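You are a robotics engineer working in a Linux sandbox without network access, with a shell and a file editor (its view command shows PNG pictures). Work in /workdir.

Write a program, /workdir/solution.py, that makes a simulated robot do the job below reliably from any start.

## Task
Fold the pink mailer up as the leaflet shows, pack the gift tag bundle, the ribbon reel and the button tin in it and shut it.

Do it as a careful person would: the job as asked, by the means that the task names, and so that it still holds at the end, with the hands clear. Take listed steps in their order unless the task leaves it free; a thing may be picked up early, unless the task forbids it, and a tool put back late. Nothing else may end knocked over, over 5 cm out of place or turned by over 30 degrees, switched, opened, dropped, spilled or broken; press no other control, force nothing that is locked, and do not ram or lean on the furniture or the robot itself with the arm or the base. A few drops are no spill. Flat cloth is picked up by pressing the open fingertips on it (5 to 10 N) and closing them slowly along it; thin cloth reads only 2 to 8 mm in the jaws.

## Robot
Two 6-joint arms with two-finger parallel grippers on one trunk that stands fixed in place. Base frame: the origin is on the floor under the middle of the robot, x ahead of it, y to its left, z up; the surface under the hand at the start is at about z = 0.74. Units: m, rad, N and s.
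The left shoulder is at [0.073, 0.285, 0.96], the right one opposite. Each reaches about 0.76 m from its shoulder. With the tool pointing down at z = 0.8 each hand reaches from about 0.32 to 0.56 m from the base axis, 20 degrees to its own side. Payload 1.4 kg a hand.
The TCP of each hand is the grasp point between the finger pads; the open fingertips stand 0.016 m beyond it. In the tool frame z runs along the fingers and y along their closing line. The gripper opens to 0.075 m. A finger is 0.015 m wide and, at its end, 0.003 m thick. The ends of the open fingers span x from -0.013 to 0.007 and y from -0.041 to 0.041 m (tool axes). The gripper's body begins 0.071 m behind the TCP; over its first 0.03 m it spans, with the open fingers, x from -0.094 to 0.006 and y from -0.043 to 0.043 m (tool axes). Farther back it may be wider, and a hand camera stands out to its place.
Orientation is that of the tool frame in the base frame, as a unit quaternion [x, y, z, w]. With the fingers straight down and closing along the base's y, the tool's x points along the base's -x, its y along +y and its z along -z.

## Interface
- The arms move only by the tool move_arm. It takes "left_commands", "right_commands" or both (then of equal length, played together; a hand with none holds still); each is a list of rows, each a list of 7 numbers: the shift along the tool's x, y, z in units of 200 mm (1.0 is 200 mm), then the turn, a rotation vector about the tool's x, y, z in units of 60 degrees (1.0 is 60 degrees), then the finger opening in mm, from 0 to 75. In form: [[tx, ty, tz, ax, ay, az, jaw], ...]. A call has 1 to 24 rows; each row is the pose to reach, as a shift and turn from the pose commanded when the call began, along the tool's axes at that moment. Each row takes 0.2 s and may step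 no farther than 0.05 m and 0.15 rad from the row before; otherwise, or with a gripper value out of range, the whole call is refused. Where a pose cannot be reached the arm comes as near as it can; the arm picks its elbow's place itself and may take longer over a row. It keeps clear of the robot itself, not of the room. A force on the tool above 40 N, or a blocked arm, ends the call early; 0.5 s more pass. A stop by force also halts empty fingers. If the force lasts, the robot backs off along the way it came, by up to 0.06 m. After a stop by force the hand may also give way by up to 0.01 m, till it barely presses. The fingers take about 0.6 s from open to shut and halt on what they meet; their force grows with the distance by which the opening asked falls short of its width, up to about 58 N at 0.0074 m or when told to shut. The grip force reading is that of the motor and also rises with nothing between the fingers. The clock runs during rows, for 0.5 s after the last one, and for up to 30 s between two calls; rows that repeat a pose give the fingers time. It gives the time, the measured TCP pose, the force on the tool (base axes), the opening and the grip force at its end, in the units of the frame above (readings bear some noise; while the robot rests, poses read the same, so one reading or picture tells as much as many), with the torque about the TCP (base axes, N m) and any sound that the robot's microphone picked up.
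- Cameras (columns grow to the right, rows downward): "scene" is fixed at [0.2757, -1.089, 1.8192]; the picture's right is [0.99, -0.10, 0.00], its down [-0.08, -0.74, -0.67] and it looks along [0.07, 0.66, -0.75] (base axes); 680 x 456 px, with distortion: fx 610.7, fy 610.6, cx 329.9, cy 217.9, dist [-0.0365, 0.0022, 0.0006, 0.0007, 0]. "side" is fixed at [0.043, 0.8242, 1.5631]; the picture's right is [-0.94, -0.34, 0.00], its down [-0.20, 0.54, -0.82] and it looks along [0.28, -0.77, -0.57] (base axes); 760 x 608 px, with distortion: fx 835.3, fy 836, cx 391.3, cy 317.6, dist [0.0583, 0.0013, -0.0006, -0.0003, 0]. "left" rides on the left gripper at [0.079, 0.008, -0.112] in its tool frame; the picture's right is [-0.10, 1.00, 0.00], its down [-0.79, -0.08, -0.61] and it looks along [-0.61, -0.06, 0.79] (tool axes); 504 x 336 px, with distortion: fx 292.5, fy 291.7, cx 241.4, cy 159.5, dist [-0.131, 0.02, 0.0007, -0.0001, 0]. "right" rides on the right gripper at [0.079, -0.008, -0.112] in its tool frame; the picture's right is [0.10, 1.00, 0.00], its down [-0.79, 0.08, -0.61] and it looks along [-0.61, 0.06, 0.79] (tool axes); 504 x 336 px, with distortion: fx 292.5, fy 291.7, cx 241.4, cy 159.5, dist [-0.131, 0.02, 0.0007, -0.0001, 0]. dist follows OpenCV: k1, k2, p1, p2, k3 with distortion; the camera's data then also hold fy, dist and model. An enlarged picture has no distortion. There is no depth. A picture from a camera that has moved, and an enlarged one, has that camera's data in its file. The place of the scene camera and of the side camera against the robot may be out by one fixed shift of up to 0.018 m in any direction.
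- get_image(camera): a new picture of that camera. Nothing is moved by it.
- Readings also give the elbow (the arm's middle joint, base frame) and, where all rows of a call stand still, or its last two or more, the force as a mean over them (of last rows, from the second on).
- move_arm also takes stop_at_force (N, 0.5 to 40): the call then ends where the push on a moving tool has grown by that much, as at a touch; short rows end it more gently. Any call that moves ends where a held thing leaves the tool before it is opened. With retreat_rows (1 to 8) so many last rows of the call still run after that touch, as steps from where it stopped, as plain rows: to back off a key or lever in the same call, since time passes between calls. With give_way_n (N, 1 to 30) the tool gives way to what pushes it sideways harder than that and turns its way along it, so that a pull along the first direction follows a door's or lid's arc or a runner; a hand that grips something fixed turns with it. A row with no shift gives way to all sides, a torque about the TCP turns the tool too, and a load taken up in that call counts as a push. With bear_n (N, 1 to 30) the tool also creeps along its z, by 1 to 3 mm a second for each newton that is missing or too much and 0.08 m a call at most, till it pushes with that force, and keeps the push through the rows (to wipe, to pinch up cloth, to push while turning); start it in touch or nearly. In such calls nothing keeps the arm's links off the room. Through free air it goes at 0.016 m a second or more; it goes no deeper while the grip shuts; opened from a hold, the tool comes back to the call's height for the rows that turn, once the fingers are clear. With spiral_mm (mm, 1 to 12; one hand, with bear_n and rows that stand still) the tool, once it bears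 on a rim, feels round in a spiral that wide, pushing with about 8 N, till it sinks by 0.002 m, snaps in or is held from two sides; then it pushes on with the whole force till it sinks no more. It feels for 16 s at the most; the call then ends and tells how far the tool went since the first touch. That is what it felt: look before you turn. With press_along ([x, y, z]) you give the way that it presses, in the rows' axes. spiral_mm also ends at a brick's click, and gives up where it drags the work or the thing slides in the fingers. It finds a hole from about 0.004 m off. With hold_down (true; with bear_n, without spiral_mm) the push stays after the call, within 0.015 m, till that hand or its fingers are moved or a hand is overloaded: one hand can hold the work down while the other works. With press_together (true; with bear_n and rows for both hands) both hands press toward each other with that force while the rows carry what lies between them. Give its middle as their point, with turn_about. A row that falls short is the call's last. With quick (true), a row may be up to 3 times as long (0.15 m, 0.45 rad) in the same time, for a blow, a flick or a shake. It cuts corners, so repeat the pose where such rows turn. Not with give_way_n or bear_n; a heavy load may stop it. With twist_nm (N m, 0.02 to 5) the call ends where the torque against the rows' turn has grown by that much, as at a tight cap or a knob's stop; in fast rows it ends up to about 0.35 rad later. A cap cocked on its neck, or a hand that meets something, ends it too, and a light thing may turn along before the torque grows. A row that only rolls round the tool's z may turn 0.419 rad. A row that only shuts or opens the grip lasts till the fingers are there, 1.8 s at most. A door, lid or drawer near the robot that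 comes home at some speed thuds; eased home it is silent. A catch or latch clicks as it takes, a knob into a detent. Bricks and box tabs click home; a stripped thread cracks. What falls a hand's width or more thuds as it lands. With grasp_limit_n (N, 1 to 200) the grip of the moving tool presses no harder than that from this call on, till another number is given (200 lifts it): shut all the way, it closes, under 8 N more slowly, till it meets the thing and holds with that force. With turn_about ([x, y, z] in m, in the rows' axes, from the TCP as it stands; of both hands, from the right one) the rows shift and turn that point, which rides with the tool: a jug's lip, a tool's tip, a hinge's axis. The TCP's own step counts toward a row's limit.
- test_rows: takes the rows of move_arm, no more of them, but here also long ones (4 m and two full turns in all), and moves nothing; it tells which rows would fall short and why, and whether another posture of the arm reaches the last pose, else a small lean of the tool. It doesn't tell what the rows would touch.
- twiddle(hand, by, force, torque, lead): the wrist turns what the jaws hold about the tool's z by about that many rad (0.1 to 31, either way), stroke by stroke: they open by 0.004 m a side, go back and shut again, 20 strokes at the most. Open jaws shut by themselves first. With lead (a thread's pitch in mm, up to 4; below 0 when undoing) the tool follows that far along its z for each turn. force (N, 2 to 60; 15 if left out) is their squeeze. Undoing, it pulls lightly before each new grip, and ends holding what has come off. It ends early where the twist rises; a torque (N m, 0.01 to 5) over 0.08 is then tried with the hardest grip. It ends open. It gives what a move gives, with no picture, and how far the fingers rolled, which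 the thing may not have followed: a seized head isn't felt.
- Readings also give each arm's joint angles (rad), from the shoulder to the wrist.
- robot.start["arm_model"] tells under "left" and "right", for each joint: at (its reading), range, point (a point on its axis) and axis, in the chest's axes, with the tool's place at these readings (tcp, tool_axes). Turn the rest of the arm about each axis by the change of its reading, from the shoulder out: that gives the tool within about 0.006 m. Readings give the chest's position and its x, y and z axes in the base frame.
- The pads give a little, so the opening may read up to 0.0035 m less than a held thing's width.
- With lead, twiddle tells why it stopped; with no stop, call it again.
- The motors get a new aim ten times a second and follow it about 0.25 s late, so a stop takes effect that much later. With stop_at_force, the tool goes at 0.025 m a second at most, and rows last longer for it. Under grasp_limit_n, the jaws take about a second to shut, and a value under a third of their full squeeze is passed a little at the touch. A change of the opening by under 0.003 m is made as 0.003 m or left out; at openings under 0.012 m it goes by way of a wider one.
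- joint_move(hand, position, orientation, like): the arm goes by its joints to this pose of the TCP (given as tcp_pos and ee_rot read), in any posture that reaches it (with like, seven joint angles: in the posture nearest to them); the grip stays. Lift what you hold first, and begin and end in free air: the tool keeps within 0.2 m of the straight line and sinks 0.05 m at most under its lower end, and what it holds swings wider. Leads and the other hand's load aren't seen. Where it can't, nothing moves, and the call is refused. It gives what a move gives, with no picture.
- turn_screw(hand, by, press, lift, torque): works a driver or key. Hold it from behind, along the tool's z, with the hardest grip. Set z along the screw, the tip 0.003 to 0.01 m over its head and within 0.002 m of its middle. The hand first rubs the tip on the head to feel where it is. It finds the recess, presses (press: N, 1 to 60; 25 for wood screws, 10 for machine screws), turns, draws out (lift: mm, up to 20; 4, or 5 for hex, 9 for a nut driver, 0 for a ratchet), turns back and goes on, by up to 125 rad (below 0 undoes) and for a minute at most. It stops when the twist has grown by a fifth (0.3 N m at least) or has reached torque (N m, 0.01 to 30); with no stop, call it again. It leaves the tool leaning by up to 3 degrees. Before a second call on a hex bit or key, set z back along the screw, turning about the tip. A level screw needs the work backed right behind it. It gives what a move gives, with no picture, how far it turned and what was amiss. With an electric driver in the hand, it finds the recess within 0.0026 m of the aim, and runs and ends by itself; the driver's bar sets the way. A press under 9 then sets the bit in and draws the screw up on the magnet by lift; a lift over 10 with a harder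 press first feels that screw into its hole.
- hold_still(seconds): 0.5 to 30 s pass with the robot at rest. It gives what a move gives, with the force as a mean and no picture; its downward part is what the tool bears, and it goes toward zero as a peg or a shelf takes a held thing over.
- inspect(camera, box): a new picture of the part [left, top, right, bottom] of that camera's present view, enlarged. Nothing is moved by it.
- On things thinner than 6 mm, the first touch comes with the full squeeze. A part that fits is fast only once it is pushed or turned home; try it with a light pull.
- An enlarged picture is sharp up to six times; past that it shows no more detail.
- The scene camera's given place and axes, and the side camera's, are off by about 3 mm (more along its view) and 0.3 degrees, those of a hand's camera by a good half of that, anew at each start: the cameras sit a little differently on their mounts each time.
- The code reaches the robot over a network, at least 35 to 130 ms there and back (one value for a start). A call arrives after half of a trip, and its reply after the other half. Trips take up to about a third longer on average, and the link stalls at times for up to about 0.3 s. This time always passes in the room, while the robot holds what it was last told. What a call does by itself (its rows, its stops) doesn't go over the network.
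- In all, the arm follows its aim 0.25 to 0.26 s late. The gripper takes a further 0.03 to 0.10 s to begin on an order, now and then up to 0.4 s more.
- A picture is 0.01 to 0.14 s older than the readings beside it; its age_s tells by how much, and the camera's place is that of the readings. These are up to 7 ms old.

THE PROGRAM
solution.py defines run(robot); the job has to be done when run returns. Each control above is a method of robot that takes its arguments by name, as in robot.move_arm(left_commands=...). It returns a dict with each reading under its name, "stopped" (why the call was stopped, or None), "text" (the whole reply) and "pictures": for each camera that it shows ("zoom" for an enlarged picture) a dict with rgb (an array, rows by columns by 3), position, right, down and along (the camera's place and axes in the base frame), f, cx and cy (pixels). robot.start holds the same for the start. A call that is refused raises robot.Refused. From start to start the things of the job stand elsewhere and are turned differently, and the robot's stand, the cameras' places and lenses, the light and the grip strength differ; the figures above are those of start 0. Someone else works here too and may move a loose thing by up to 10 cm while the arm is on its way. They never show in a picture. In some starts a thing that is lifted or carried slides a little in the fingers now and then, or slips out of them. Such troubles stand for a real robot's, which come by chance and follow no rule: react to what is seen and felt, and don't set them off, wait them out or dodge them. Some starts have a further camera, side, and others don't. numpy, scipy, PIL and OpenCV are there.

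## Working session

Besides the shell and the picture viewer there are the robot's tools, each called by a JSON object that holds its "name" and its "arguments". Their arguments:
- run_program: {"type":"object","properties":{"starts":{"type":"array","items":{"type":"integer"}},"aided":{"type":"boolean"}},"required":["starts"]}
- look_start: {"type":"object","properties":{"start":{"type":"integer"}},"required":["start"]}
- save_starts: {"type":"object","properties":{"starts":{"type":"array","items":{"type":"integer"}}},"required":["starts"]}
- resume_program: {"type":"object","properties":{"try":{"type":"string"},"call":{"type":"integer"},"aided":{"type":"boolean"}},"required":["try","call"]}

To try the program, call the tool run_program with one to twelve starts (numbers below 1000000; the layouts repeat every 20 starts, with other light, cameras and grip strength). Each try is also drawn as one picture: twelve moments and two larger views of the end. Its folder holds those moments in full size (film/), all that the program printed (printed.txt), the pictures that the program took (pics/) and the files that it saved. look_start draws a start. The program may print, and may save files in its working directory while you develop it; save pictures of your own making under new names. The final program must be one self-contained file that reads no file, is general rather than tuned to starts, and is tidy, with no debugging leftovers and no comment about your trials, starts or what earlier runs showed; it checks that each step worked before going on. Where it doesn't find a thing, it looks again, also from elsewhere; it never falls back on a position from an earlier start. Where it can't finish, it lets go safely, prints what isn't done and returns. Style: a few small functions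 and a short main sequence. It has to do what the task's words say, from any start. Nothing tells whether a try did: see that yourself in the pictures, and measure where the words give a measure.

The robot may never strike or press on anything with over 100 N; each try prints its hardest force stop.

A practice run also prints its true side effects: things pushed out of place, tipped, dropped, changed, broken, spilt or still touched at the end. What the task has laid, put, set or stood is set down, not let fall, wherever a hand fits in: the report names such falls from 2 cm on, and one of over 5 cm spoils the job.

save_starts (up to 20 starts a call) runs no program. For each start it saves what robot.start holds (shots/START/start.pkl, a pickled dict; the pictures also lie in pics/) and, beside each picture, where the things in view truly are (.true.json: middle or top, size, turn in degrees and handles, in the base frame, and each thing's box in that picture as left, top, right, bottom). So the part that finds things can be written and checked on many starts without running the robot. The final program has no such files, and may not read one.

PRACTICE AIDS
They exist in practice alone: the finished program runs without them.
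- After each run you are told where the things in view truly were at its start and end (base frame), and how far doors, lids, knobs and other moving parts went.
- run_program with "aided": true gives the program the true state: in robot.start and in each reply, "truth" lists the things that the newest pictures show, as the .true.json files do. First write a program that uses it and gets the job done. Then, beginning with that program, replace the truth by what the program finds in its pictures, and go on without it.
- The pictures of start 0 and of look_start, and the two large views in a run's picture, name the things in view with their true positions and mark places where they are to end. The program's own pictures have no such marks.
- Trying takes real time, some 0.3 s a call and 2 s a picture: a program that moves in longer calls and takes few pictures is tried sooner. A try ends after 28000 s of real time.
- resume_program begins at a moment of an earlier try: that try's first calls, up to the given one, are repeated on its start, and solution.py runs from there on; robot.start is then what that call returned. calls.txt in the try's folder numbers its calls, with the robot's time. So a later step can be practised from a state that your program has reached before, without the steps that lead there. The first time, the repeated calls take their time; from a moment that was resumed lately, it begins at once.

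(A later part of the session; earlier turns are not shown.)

```bash
cd /workdir/dev; wc -l *.py; cat core.py
```

```text
    31 box.py
   134 cal.py
   323 core.py
   146 dbg.py
    75 dry.py
   106 e1.py
     7 ed.py
    89 geo.py
    89 items.py
   568 job.py
     8 last.py
     8 lay.py
    79 lib0.py
    10 lk.py
     5 lkl.py
   192 main.py
    14 mont.py
    15 off.py
    14 plot.py
   206 vis.py
    48 vis0.py
     8 x1.py
    16 x2.py
     8 x3.py
    28 x4.py
  2227 total
import re
from contextlib import suppress
import numpy as np
import cv2
from scipy.optimize import least_squares

X, Y, Z = np.eye(3)
SIDES = ('left', 'right')
DOWN = np.diag([-1., 1, -1])


def unit(v):
    v = np.asarray(v, float)
    return v / np.linalg.norm(v)


def expm(v):
    return cv2.Rodrigues(np.asarray(v, float))[0]


def logm(R):
    return cv2.Rodrigues(np.ascontiguousarray(R[:3, :3]))[0].ravel()


def rot(axis, deg):
    return expm(unit(axis) * np.radians(deg))


def pose(p=(0, 0, 0), R=np.eye(3)):
    T = np.eye(4)
    T[:3, :3], T[:3, 3] = R, p
    return T


def inv(T):
    return pose(-T[:3, :3].T @ T[:3, 3], T[:3, :3].T)


def app(T, p):
    return np.asarray(p, float) @ T[:3, :3].T + T[:3, 3]


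def about(point, R):
    return pose(point - R @ point, R)


def nudge(x, centre=np.zeros(3)):
    return pose(x[:3]) @ about(centre, expm(x[3:6]))


def blend(A, B, s):
    return pose(A[:3, 3] + s * (B[:3, 3] - A[:3, 3]), A[:3, :3] @ expm(s * logm(inv(A) @ B)))


def gap(A, B):
    return np.linalg.norm(B[:3, 3] - A[:3, 3]), np.linalg.norm(logm(inv(A) @ B))


def heading(T):
    return np.degrees(logm(T)[2])


def spread(poses, step, turn):
    """Places along a list of poses, counted in poses, that lie at most a step and a turn apart."""
    counts = [max(1, int(np.ceil(max(np.divide(gap(A, B), (step, turn))) - 1e-6))) for A, B in zip(poses, poses[1:])]
    return np.concatenate([i + np.arange(1, n + 1) / n for i, n in enumerate(counts)])


def between(poses, s):
    i = min(int(s), len(poses) - 2)
    return blend(poses[i], poses[i + 1], s - i)


def divide(A, targets, step, turn):
    return [between([A] + targets, s) for s in spread([A] + targets, step, turn)]


def quat_matrix(q):
    q = unit(q)
    return expm(unit(q[:3]) * 2 * np.arccos(np.clip(q[3], -1, 1)))


class Failed(Exception):
    pass


class Halted(Failed):
    pass


JOINTS = [0, 1, 3, 4, 5, 6]
STIFF = np.array([80., 80, 80, 10, 10, 10])
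FLEX = np.array([0, 0.04, 0.06, 0.12, 0.12, 0])
BORNE = np.triu(np.ones((4, 4)))[[0, 0, 1, 2, 3, 3]] * [14.4, 9.6, 4.6, 9.3]
TIP = pose([0, 0, 0.016])
MARGIN = np.array([0.08, 0.08, 0.08, 0.15, 0.1, 0.1])


class Arm:
    load = np.zeros(6)

    def __init__(self, start, side):
        m = start['arm_model'][side]
        chest = np.array(start['chest position'])
        self.side, self.tag, self.sign = side, side[0].upper(), 1 if side == 'left' else -1
        self.rest = np.radians([-10 * self.sign, 50, 90, 40, 90, 0])
        self.zero = np.array(m['at'])[JOINTS]
        self.range = np.array(m['range'])[JOINTS]
        self.points = np.array(m['point'])[JOINTS] + chest
        self.axes = np.array([unit(m['axis'][j]) for j in JOINTS])
        self.home = pose(np.array(m['tcp']) + chest, expm(logm(np.array(m['tool_axes']).T)))
        self.offset, self.seat = np.zeros(6), np.zeros(3)
        self.mount = np.eye(4)
        self.trim = np.zeros((2, 6))
        self.jaw = 1000 * start[side + '_finger_gap']
        self.update(start)
        self.cmd, self.qc = self.read.copy(), self.q.copy()
        self.goal = self.tip()

    def update(self, reply):
        s = self.side
        self.posture = dict(position=reply[s + '_tcp_pos'], orientation=reply[s + '_ee_rot'], like=reply[s + '_joint angles'])
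        self.read = pose(reply[s + '_tcp_pos'], quat_matrix(reply[s + '_ee_rot']))
        self.q = np.array(reply[s + '_joint angles'])[JOINTS]
        self.q = (self.q + self.ik(self.read, self.q, limits=False)[0]) / 2
        self.force = np.array(reply[s + '_contact_force'])
        self.width = 1000 * reply[s + '_finger_gap']

    def row(self, T, jaw):
        D = inv(self.cmd) @ T
        return [float(x) for x in (*D[:3, 3] / 0.2, *logm(D) / np.radians(60), np.clip(jaw, 0, 75))]

    def chain(self, q):
        T, P, A = np.eye(4), [], []
        for p, a, d in zip(self.points, self.axes, q - self.zero):
            P.append(app(T, p))
            A.append(T[:3, :3] @ a)
            T = T @ about(p, expm(a * d))
        return T @ self.home, np.array(P), np.array(A)

    def fk(self, q):
        return self.chain(q)[0]

    def ik(self, T, q, limits=True, tool=np.eye(4), offset=0):
        """Joint angles for a pose; at a joint's end the place is kept and the turn gives."""
        w = np.array([1, 1, 1, .03, .03, .03])
        lo, hi = self.range[:, 0] + MARGIN, self.range[:, 1] - MARGIN
        for _ in range(50):
            C, P, A = self.chain(q + offset)
            C = C @ tool
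            e = np.r_[T[:3, 3] - C[:3, 3], logm(T[:3, :3] @ C[:3, :3].T)] * w
            J = np.vstack([np.cross(A, C[:3, 3] - P).T, A.T]) * w[:, None]
            d = np.linalg.solve(J.T @ J + 5e-6 * np.eye(6), J.T @ e)
            if limits:
                J[:, ((q <= lo) & (d < 0)) | ((q >= hi) & (d > 0))] = 0
                d = np.linalg.solve(J.T @ J + 5e-6 * np.eye(6), J.T @ e)
            if np.abs(d).max() < 2e-4:
                break
            q = q + d * min(1, 0.3 / np.abs(d).max())
            if limits:
                q = np.clip(q, lo, hi)
        return q, (np.linalg.norm(e[:3]), np.linalg.norm(e[3:]) / w[3])

    def weight(self, q):
        """The moment of the arm's own weight on each joint."""
        T, P, A = self.chain(q)
        places = np.array([(P[1] + P[2]) / 2, (P[2] + P[3]) / 2, (P[3] + P[4]) / 2, app(T, [-.044, 0, -.11])])
        d = places - P[:, None]
        return ((A[:, 1:2] * d[..., 0] - A[:, :1] * d[..., 1]) * BORNE).sum(1)

    def bend(self, q):
        return self.offset + FLEX * self.weight(q) / STIFF

    def true(self, q):
        return pose(self.seat) @ self.fk(q + self.bend(q))

    def tip(self, q=None):
        return self.true(self.q if q is None else q) @ TIP

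    def solve(self, T, q=None):
        q = self.q if q is None else q
        for _ in range(2):
            q, error = self.ik(pose(-self.seat) @ T, q, tool=TIP, offset=self.bend(q))
        return q, error

    def lag(self, q):
        """How far each joint trails its command, going down and going up; friction grows with the weight borne."""
        width = np.array([0.38, 0.43, 0.4, 1.45, 1.2, 1.05]) + 0.125 * np.abs(self.weight(q)) * [0, 1, 1, 0, 0, 0]
        return np.radians(np.array([-width, width]) + [0, -0.12, -0.14, 0, 0, 0]) + self.trim

    def plan(self, path, push):
        """Joint commands that carry the fingertip along path despite the joints' friction."""
        out, q, at = [], self.q, self.q.copy()
        for T, F in zip(path, push):
            q, e = self.solve(T, q)
            if e[0] > 0.004 or e[1] > 0.6:
                raise Halted('the %s hand cannot reach %s' % (self.side, T[:3, 3].round(3)))
            s = np.clip((q - at) / np.radians(0.35), -1, 1)
            _, P, A = self.chain(q)
            load = (np.cross(A, T[:3, 3] - self.seat - P) @ F[:3] + A @ F[3:]) / STIFF * 1.12
            lag = self.lag(q)
            at = np.where(np.abs(s) == 1, q, at)
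            out.append(np.clip(q + lag.mean(0) + s * (lag[1] - lag[0]) / 2 + load, *(self.range + [0.015, -0.015]).T))
        self.want, self.way, self.load = q, s, F
        return out


class Rig:
    def __init__(self, robot):
        self.robot = robot
        self.arms = [Arm(robot.start, s) for s in SIDES]
        self.clicks = 0

    def note(self, reply):
        for a in self.arms:
            a.update(reply)
        self.clicks += 'click' in str(reply.get('heard'))

    def anchor(self, arm):
        """Makes the pose where a hand stands its commanded pose, which is unknown after a row fell short."""
        arm.cmd, arm.qc = arm.read.copy(), arm.q.copy()
        with suppress(self.robot.Refused):
            self.note(self.robot.joint_move(hand=arm.side, **arm.posture))

    def play(self, commands, jaws={}, carry=False, **options):
        """Sends joint commands {arm: [q, ...]} of equal length as rows. False: what was carried has slipped."""
        arms = list(commands)
        todo = [{a: (a.fk(q[i]), jaws[a][i] if a in jaws else a.jaw) for a, q in commands.items()} for i in range(len(commands[arms[0]]))]
        while todo:
            rows, last = [], {a: a.cmd for a in arms}
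            for i, aim in enumerate(todo):
                k = max(int(max(np.divide(gap(last[a], aim[a][0]), (0.049, 0.147)))) + 1 for a in arms)
                if len(rows) + k > 24:
                    break
                rows += [(i, {a: (blend(last[a], aim[a][0], (j + 1) / k), aim[a][1]) for a in arms}) for j in range(k)]
                last = {a: aim[a][0] for a in arms}
            reply = self.robot.move_arm(**{a.side + '_commands': [a.row(*r[a]) for _, r in rows] for a in arms}, **options)
            self.note(reply)
            stop = reply['stopped'] or next((k for k in reply if 'out of reach' in k), None)
            done = min(int(re.search(r'row (\d+)', stop + ' row 99')[1]), len(rows)) if stop else len(rows)
            for a in arms:
                a.cmd, a.jaw = rows[done - 1][1][a]
                a.qc = commands[a][-1]
            todo = todo[rows[done - 1][0] + 1:]
            if stop:
                for a in self.arms:
                    if reply['stopped']:
                        a.cmd, a.qc = a.read.copy(), a.q.copy()
                    elif a in arms:
                        self.anchor(a)
                if carry or 'left the tool' not in stop:
                    for a in arms:
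                        a.goal, a.load = a.tip(), np.zeros(6)
                    if 'left the tool' in stop:
                        return False
                    raise Halted('a move was cut short')
                if not todo:
                    return self.play({a: q[-1:] for a, q in commands.items()}, **options)
        for a in arms:
            a.qc = commands[a][-1]
        return True

    def move(self, paths, step=0.035, turn=0.12, jaw={}, push={}, free=False, wait=0, **options):
        """Carries each arm's fingertip through its poses; jaw is an opening or one per pose, push a force on the work."""
        paths = {a: [a.goal] + (p if isinstance(p, list) else [p]) for a, p in paths.items()}
        places = {a: spread(p, step, turn) for a, p in paths.items()}
        n = max(map(len, places.values()))
        before, commands, jaws = {a: a.q for a in paths}, {}, {}
        for a, p in paths.items():
            s = np.interp(np.linspace(0, 1, n + 1)[1:], np.linspace(0, 1, len(places[a]) + 1), np.r_[0, places[a]])
            dense = [between(p, x) for x in s]
            loads = [a.load] + (push[a] if isinstance(push.get(a), list) else [push.get(a, np.zeros(6))] * (len(p) - 1))
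            loads = np.array([np.r_[F, np.zeros(6 - len(F))] for F in loads])
            commands[a] = a.plan(dense, np.array([np.interp(s, range(len(p)), F) for F in loads.T]).T)
            j = jaw.get(a, a.jaw)
            jaws[a] = list(np.interp(s, range(len(p)), [a.jaw, *j])) if np.ndim(j) else [j] * n
            commands[a] += commands[a][-1:] * wait
            jaws[a] += jaws[a][-1:] * wait
        for a, p in paths.items():
            a.goal = p[-1]
        ok = self.play(commands, jaws, **options)
        if ok and free:
            for a in paths:
                for j in np.flatnonzero((np.abs(a.way) == 1) & ((a.q - before[a]) * a.way > np.radians(0.3))):
                    k = int(a.way[j] > 0)
                    a.trim[k, j] += 0.15 * np.clip(a.qc[j] - a.q[j] - a.lag(a.q)[k, j], -0.01, 0.01)
        return ok

    def jaws(self, arm, opening, rows=2, **options):
        """Opens or shuts a hand where it stands."""
        self.play({arm: [arm.qc] * rows}, {arm: [opening] * rows}, **options)

    def settle(self, arms, tol=0.0015, tries=3):
        for _ in range(tries):
            off = [a for a in arms if gap(a.tip(), a.goal)[0] > tol]
            if not off:
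                return
            commands = {}
            for a in off:
                T, P, A = a.chain(a.q + a.offset)
                p = a.tip()[:3, 3]
                J = np.cross(A, p - a.seat - P).T
                held, lag = a.qc - a.q, a.lag(a.q)
                e = a.solve(a.goal)[0] - a.q
                w = np.where(np.abs(e) > np.radians(0.2), 1, 0.05) * np.array([1, .6, .6, 1.5, 2, 0])
                e = w * np.linalg.solve(J @ (J * w).T + 1e-4 * np.eye(3), a.goal[:3, 3] - p).dot(J)
                e *= min(1, 0.025 / np.abs(e).max())
                s = np.sign(e) * (np.abs(e) > np.radians(0.08))
                lead = np.where(s > 0, np.maximum(lag[1], held), np.minimum(lag[0], held))
                aim = np.where(s != 0, a.q + 0.75 * e + lead, a.q + 0.7 * held)
                commands[a] = [aim - 0.25 * s * np.abs(lead - held), aim]
            self.play(commands)


def project(cam, P):
    V = (np.asarray(P, float) - cam['position']) @ np.array([cam['right'], cam['down'], cam['along']]).T
    x, y = V[..., 0] / V[..., 2], V[..., 1] / V[..., 2]
    if 'dist' in cam:
        k1, k2, p1, p2, k3 = cam['dist']
        r = x * x + y * y
        g = 1 + k1 * r + k2 * r * r + k3 * r ** 3
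        x, y = x * g + 2 * p1 * x * y + p2 * (r + 2 * x * x), y * g + p1 * (r + 2 * y * y) + 2 * p2 * x * y
    return np.stack([cam['f'] * x + cam['cx'], cam.get('fy', cam['f']) * y + cam['cy']], -1)
```

```bash
cd /workdir/dev; cat box.py vis.py
```

```text
def mirrored(half):
    return half + [(u, -v) for u, v in half[::-1]]


CARD = 0.003
PANELS = {
    'base': (None, (51.3, 0), (-1, 0), mirrored([(-51.3, 93.2), (51.3, 93.2)])),
    'front': ('base', (-51.3, 0), (-1, 0), mirrored([(-94.2, 0), (-95.6, 5.3), (-99.4, 9.1), (-104.7, 10.5), (-104.7, 91), (-51.3, 91)])[:-1]),
    'back': ('base', (51.3, 0), (1, 0), mirrored([(51.3, 91), (104.7, 91)])),
    'lid': ('back', (104.7, 0), (1, 0), mirrored([(104.7, 83), (205, 83)])),
    'flap': ('lid', (204, 0), (1, 0), mirrored([(204, 78), (230, 78), (241, 75), (249, 67), (252, 56)]))}
for tag, s in (('L', 1), ('R', -1)):
    ear = [(102.2, 90), (100.5, 112.7), (86, 138), (57.3, 138), (54.3, 134.3), (54.3, 90)]
    for name, parent, hinge, outline in (
            ('front ear', 'front', 90, [(-u, v) for u, v in ear]),
            ('back ear', 'back', 90, ear),
            ('outer', 'base', 93.2, [(-53.2, 93.2), (-53.2, 146.3), (53.2, 146.3), (53.2, 93.2)]),
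            ('top', 'outer' + tag, 146.3, [(-49, 146.3), (-49, 153.3), (49, 153.3), (49, 146.3)]),
            ('inner', 'top' + tag, 153.3, [(-49, 153.3), (-46, 204.7), (46, 204.7), (49, 153.3)]),
            ('wing', 'lid', 82, [(108.7, 82), (111, 94.3), (119, 105), (133.8, 116.5), (150, 125.8), (183.5, 125.8), (198, 82)])):
        PANELS[name + tag] = (parent, (0, s * hinge), (0, s), [(u, s * v) for u, v in outline])


def frames(angles):
    """Where each panel lies in the mailer's frame for these hinge angles (degrees); the base's own is its tilt off the table."""
    F = {}
    for name, (parent, hinge, out, _) in PANELS.items():
        F[name] = F.get(parent, np.eye(4)) @ about(np.r_[hinge, 1.5] / 1000, rot(np.cross([*out, 0], Z), angles.get(name, 0)))
    return F


TABLE = 0.74
HIDDEN = -0.125


def within(outline, p):
    """Which of the points p lie inside a polygon."""
    a = np.array(outline) / 1000
    b = np.roll(a, -1, 0)
    y = p[:, 1:2]
    x = a[:, 0] + (y - a[:, 1]) * (b[:, 0] - a[:, 0]) / (b[:, 1] - a[:, 1] + 1e-12)
    return (((a[:, 1] > y) != (b[:, 1] > y)) & (p[:, :1] < x)).sum(1) % 2 == 1


def rim(outline, step=0.004):
    """Points along a polygon and their outward normals."""
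    corners = np.array(outline) / 1000
    P, N = [], []
    for a, b in zip(corners, np.roll(corners, -1, 0)):
        n = int(np.linalg.norm(b - a) / step)
        P += [a + (b - a) * (i + 0.5) / n for i in range(n)]
        N += [unit([(b - a)[1], (a - b)[0]])] * n if n else []
    P, N = np.array(P), np.array(N)
    N[within(outline, P + 1e-4 * N)] *= -1
    return np.c_[P, 0 * P[:, 0]], np.c_[N, 0 * N[:, 0]]


def make_rims():
    """Per panel: rim points, their normals, and which of them lie on a crease."""
    rims = {}
    for name, panel in PANELS.items():
        P, N = rim(panel[3])
        crease = np.any([within(other[3], P + 0.0005 * N) for other in PANELS.values()], 0)
        rims[name] = P, N, crease
    return rims


RIMS = make_rims()


def hangs_on(name, hinge):
    return name is not None and (name == hinge or hangs_on(PANELS[name][0], hinge))


def first_hit(eye, P, F):
    """How far along the rays from eye to P (1 at P) the nearest panel lies."""
    best = np.full(len(P), np.inf)
    for name, T in F.items():
        e, p = app(inv(T), eye), app(inv(T), P)
        t = (e[2] - CARD / 2) / (e[2] - p[:, 2] + 1e-12)
        hit = (t > 0) & within(PANELS[name][3], e + t[:, None] * (p - e))
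        best[hit] = np.minimum(best[hit], t[hit])
    return best


def edges_seen(eye, B, angles):
    """The card's edges that show from eye: panel, place, normal, and whether more card lies behind them."""
    F = {name: B @ T for name, T in frames(angles).items()}
    parts = []
    for name, T in F.items():
        P, N, crease = RIMS[name]
        e = app(inv(T), eye)
        P = P + Z * CARD * (e[2] > 0)
        square = np.abs(e[2] - P[:, 2]) > 0.12 * np.linalg.norm(e - P, axis=1)
        parts.append((np.full(len(P), name, object), app(T, P), N @ T[:3, :3].T, np.cross(Z, N) @ T[:3, :3].T, crease, square))
    names, P, N, along, crease, square = (np.concatenate(x) for x in zip(*parts))
    far = np.linalg.norm(P - eye, axis=1)
    across = np.cross(along, P - eye)
    shown = (first_hit(eye, P - 0.002 * N, F) - 1) * far > -0.004
    N = across * (np.sign((across * N).sum(1)) / np.linalg.norm(across, axis=1))[:, None]
    beyond = first_hit(eye, P + 0.004 * N, F)
    backed = np.isfinite(beyond)
    keep = square & shown & ~(backed & (crease | ((beyond - 1) * far < 0.008)))
    return names[keep], P[keep], N[keep], backed[keep]


def redness(rgb):
    f = cv2.GaussianBlur(rgb.astype(np.float32), (0, 0), 0.7)
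    return f[..., 0] - f[..., 1]


def pink(rgb):
    """Where a picture shows the mailer's colour."""
    r, g, b = np.moveaxis(cv2.GaussianBlur(rgb.astype(np.float32), (0, 0), 1.0), -1, 0)
    return (r - g > 0.12 * r + 4) & (r - g < 0.5 * r) & (b - g > -0.3 * (r - g)) & (b < r)


def carried(cam, T):
    """The camera after the rigid motion T."""
    return {**cam, 'position': app(T, cam['position']), **{k: T[:3, :3] @ cam[k] for k in ('right', 'down', 'along')}}


def ahead(cam, P):
    V = P - cam['position']
    return V @ cam['along'] > 0.6 * np.linalg.norm(V, axis=-1)


def sample(image, u):
    u = u.astype(np.float32)
    return cv2.remap(image, u[..., 0], u[..., 1], cv2.INTER_LINEAR, borderValue=np.nan)


def match_edges(cam, B, angles, reach):
    """Looks across each expected edge for the real one. Per edge point: its panel, its place,
    the direction across it, the shift found (m), whether one was found, and the size of a pixel there."""
    names, P, N, backed = edges_seen(cam['position'], B, angles)
    H, W = cam['red'].shape
    keep = ahead(cam, P) & (np.abs(project(cam, P) - [W / 2, H / 2]) < [W / 2 - 3, H / 2 - 3]).all(1)
    keep &= sample(cam['hint'], project(cam, P - 0.003 * N)[None])[0] != HIDDEN
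    if keep.sum() < 5:
        return None
    names, P, N, backed = names[keep], P[keep], N[keep], backed[keep]
    pixel = np.maximum((P - cam['position']) @ cam['along'] / cam['f'], 0.0004)
    s = np.arange(-reach - 0.004, reach + 0.004, 0.0003)
    profile = sample(cam['red'], project(cam, P[:, None] + N[:, None] * s[:, None]))
    k = int(np.clip(np.median(pixel) * 1.5 / 0.0003, 2, 8))
    inner, outer, s = profile[:, :-2 * k], profile[:, 2 * k:], s[k:-k]
    step = np.nan_to_num(np.where(backed[:, None], np.abs(inner - outer), inner - outer) / (np.maximum(inner, outer).clip(0) + 12))
    best = np.argmax(step * (1 - 0.5 * (s / (reach + 0.001)) ** 2).clip(0) * (np.nan_to_num(inner) > 0.3 * cam['level']), 1)
    near = (np.abs(np.arange(len(s)) - best[:, None]) <= k) * np.nan_to_num(np.abs(inner - outer)) ** 3
    found = step[np.arange(len(P)), best] > np.where(backed, 0.12, 0.25)
    return names, P, N, near @ s / (near.sum(1) + 1e-9), found, pixel


def fit_mailer(cams, B, angles, loose, slack=(0.01, 0.1), reaches=(0.012, 0.008, 0.005, 0.003, 0.002)):
    """Fits the mailer's place and its loose hinges {name: doubt in degrees} to the pictures. Each camera may be off by
    its 'doubt'. Gives the place, the angles, the cameras' corrections and information, and the share of each panel's edge found."""
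    hinges = list(loose)
    m = 3 + len(hinges)
    sigma = np.r_[slack[0], slack[0], slack[1], np.radians([loose[h] for h in hinges]),
                  np.concatenate([np.repeat(c['doubt'], 3) for c in cams])]
    x = np.zeros(len(sigma))

    def state():
        return (nudge(np.r_[x[:2], 0, 0, 0, x[2]], B[:3, 3]) @ B,
                {**angles, **{h: angles.get(h, 0) + np.degrees(d) for h, d in zip(hinges, x[3:])}},
                [nudge(x[m + 6 * i:m + 6 * i + 6], c['position']) for i, c in enumerate(cams)])
    for reach in reaches:
        place, now, shifts = state()
        F, rows = frames(now), []
        for i, (cam, shift) in enumerate(zip(cams, shifts)):
            seen = match_edges(carried(cam, shift), place, now, reach)
            if seen is None:
                continue
            names, P, N, d, found, pixel = seen
            J = np.zeros((len(P), len(x)))
            J[:, :2], J[:, 2] = N[:, :2], np.cross(P - place[:3, 3], N)[:, 2]
            for j, h in enumerate(hinges):
                T, (_, at, out, _) = place @ F[h], PANELS[h]
                moved = np.isin(names, [n for n in PANELS if hangs_on(n, h)])
                J[:, 3 + j] = moved * (np.cross(P - app(T, np.r_[at, 1.5] / 1000), N) @ T[:3, :3] @ np.cross([*out, 0], Z))
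            J[:, m + 6 * i:m + 6 * i + 6] = -np.c_[N, np.cross(P - app(shift, cam['position']), N)]
            rows.append((names, J, d + J @ x, found, pixel))
        if not rows:
            return B, angles, shifts, np.diag(sigma ** -2), {}
        names, J, d, found, pixel = (np.concatenate(r) for r in zip(*rows))
        scale = np.maximum(reach / 4, 0.0003 + 0.5 * pixel)
        for _ in range(6):
            w = found / (1 + ((d - J @ x) / scale) ** 2) ** 2 / (2 * scale) ** 2
            info = J.T @ (J * w[:, None]) + np.diag(sigma ** -2)
            x = np.linalg.solve(info, J.T @ (w * d))
    good = found & (np.abs(d - J @ x) < 2 * scale)
    return (*state(), info, {n: (good[names == n].sum(), (names == n).sum()) for n in set(names)})


def table_map(cam, image, xs, ys, z):
    """The picture laid out on a level plane: rows run along x, columns along y; NaN where it isn't seen."""
    P = np.stack([*np.meshgrid(xs, ys, indexing='ij'), np.full((len(xs), len(ys)), z)], -1)
    return sample(image.astype(np.float32), np.where(ahead(cam, P)[..., None], project(cam, P), -9))


def find_mailer(cams, angles, near=None):
    """The mailer's rough place, by its colour and outline."""
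    cell, n = 0.004, 80
    centre, span, turns = ((0.42, 0, TABLE), (0.3, 0.4), np.arange(-180, 180, 4)) if near is None else (
        near[:3, 3], (0.13, 0.13), heading(near) + np.arange(-40, 41, 2))
    xs, ys = (c + np.arange(-s - n * cell, s + n * cell, cell) for c, s in zip(centre, span))
    maps = [np.nan_to_num(table_map(cam, cam['hint'], xs, ys, TABLE)) for cam in cams]
    corners = [app(T, np.c_[PANELS[name][3], [1.5] * len(PANELS[name][3])] / 1000) for name, T in frames(angles).items()]
    best = (-np.inf,)
    for turn in turns:
        score = 0
        for cam, hints in zip(cams, maps):
            eye, shape = cam['position'] - centre, np.zeros((2 * n + 1, 2 * n + 1), np.float32)
            for P in corners:
                P = P @ rot(Z, turn).T
                shadow = eye + (P - eye) * eye[2] / (eye[2] - P[:, 2:]).clip(0.02)
                cv2.fillPoly(shape, [np.int32((shadow[:, 1::-1] / cell + n) * 16)], 1, shift=4)
            score = score + cv2.matchTemplate(hints, 1.6 * shape - 0.6 * cv2.dilate(shape, np.ones((9, 9))), cv2.TM_CCORR)
        _, value, _, (j, i) = cv2.minMaxLoc(score)
        best = max(best, (value, xs[i + n], ys[j + n], turn))
    return pose([best[1], best[2], TABLE], rot(Z, best[3]))


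def prepared(cam, shift, doubt):
    """A picture with its camera at its corrected place, and what the searches need of it."""
    cam = carried({**cam, **{k: np.array(cam[k], float) for k in ('position', 'right', 'down', 'along')}}, shift)
    red, mask = redness(cam['rgb']), pink(cam['rgb'])
    hint = np.where(mask, 1, np.where(cv2.blur(cam['rgb'], (3, 3)).max(2) < 55, HIDDEN, -0.6)).astype(np.float32)
    return {**cam, 'red': red, 'hint': hint, 'level': np.median(red[mask]) if mask.any() else 40, 'doubt': doubt}


def tally(share, hinge='base'):
    """How many edge points were found on the panels that hang on a hinge, and how many were looked for."""
    return np.sum([(0, 1)] + [counts for name, counts in share.items() if hangs_on(name, hinge)], 0)
```

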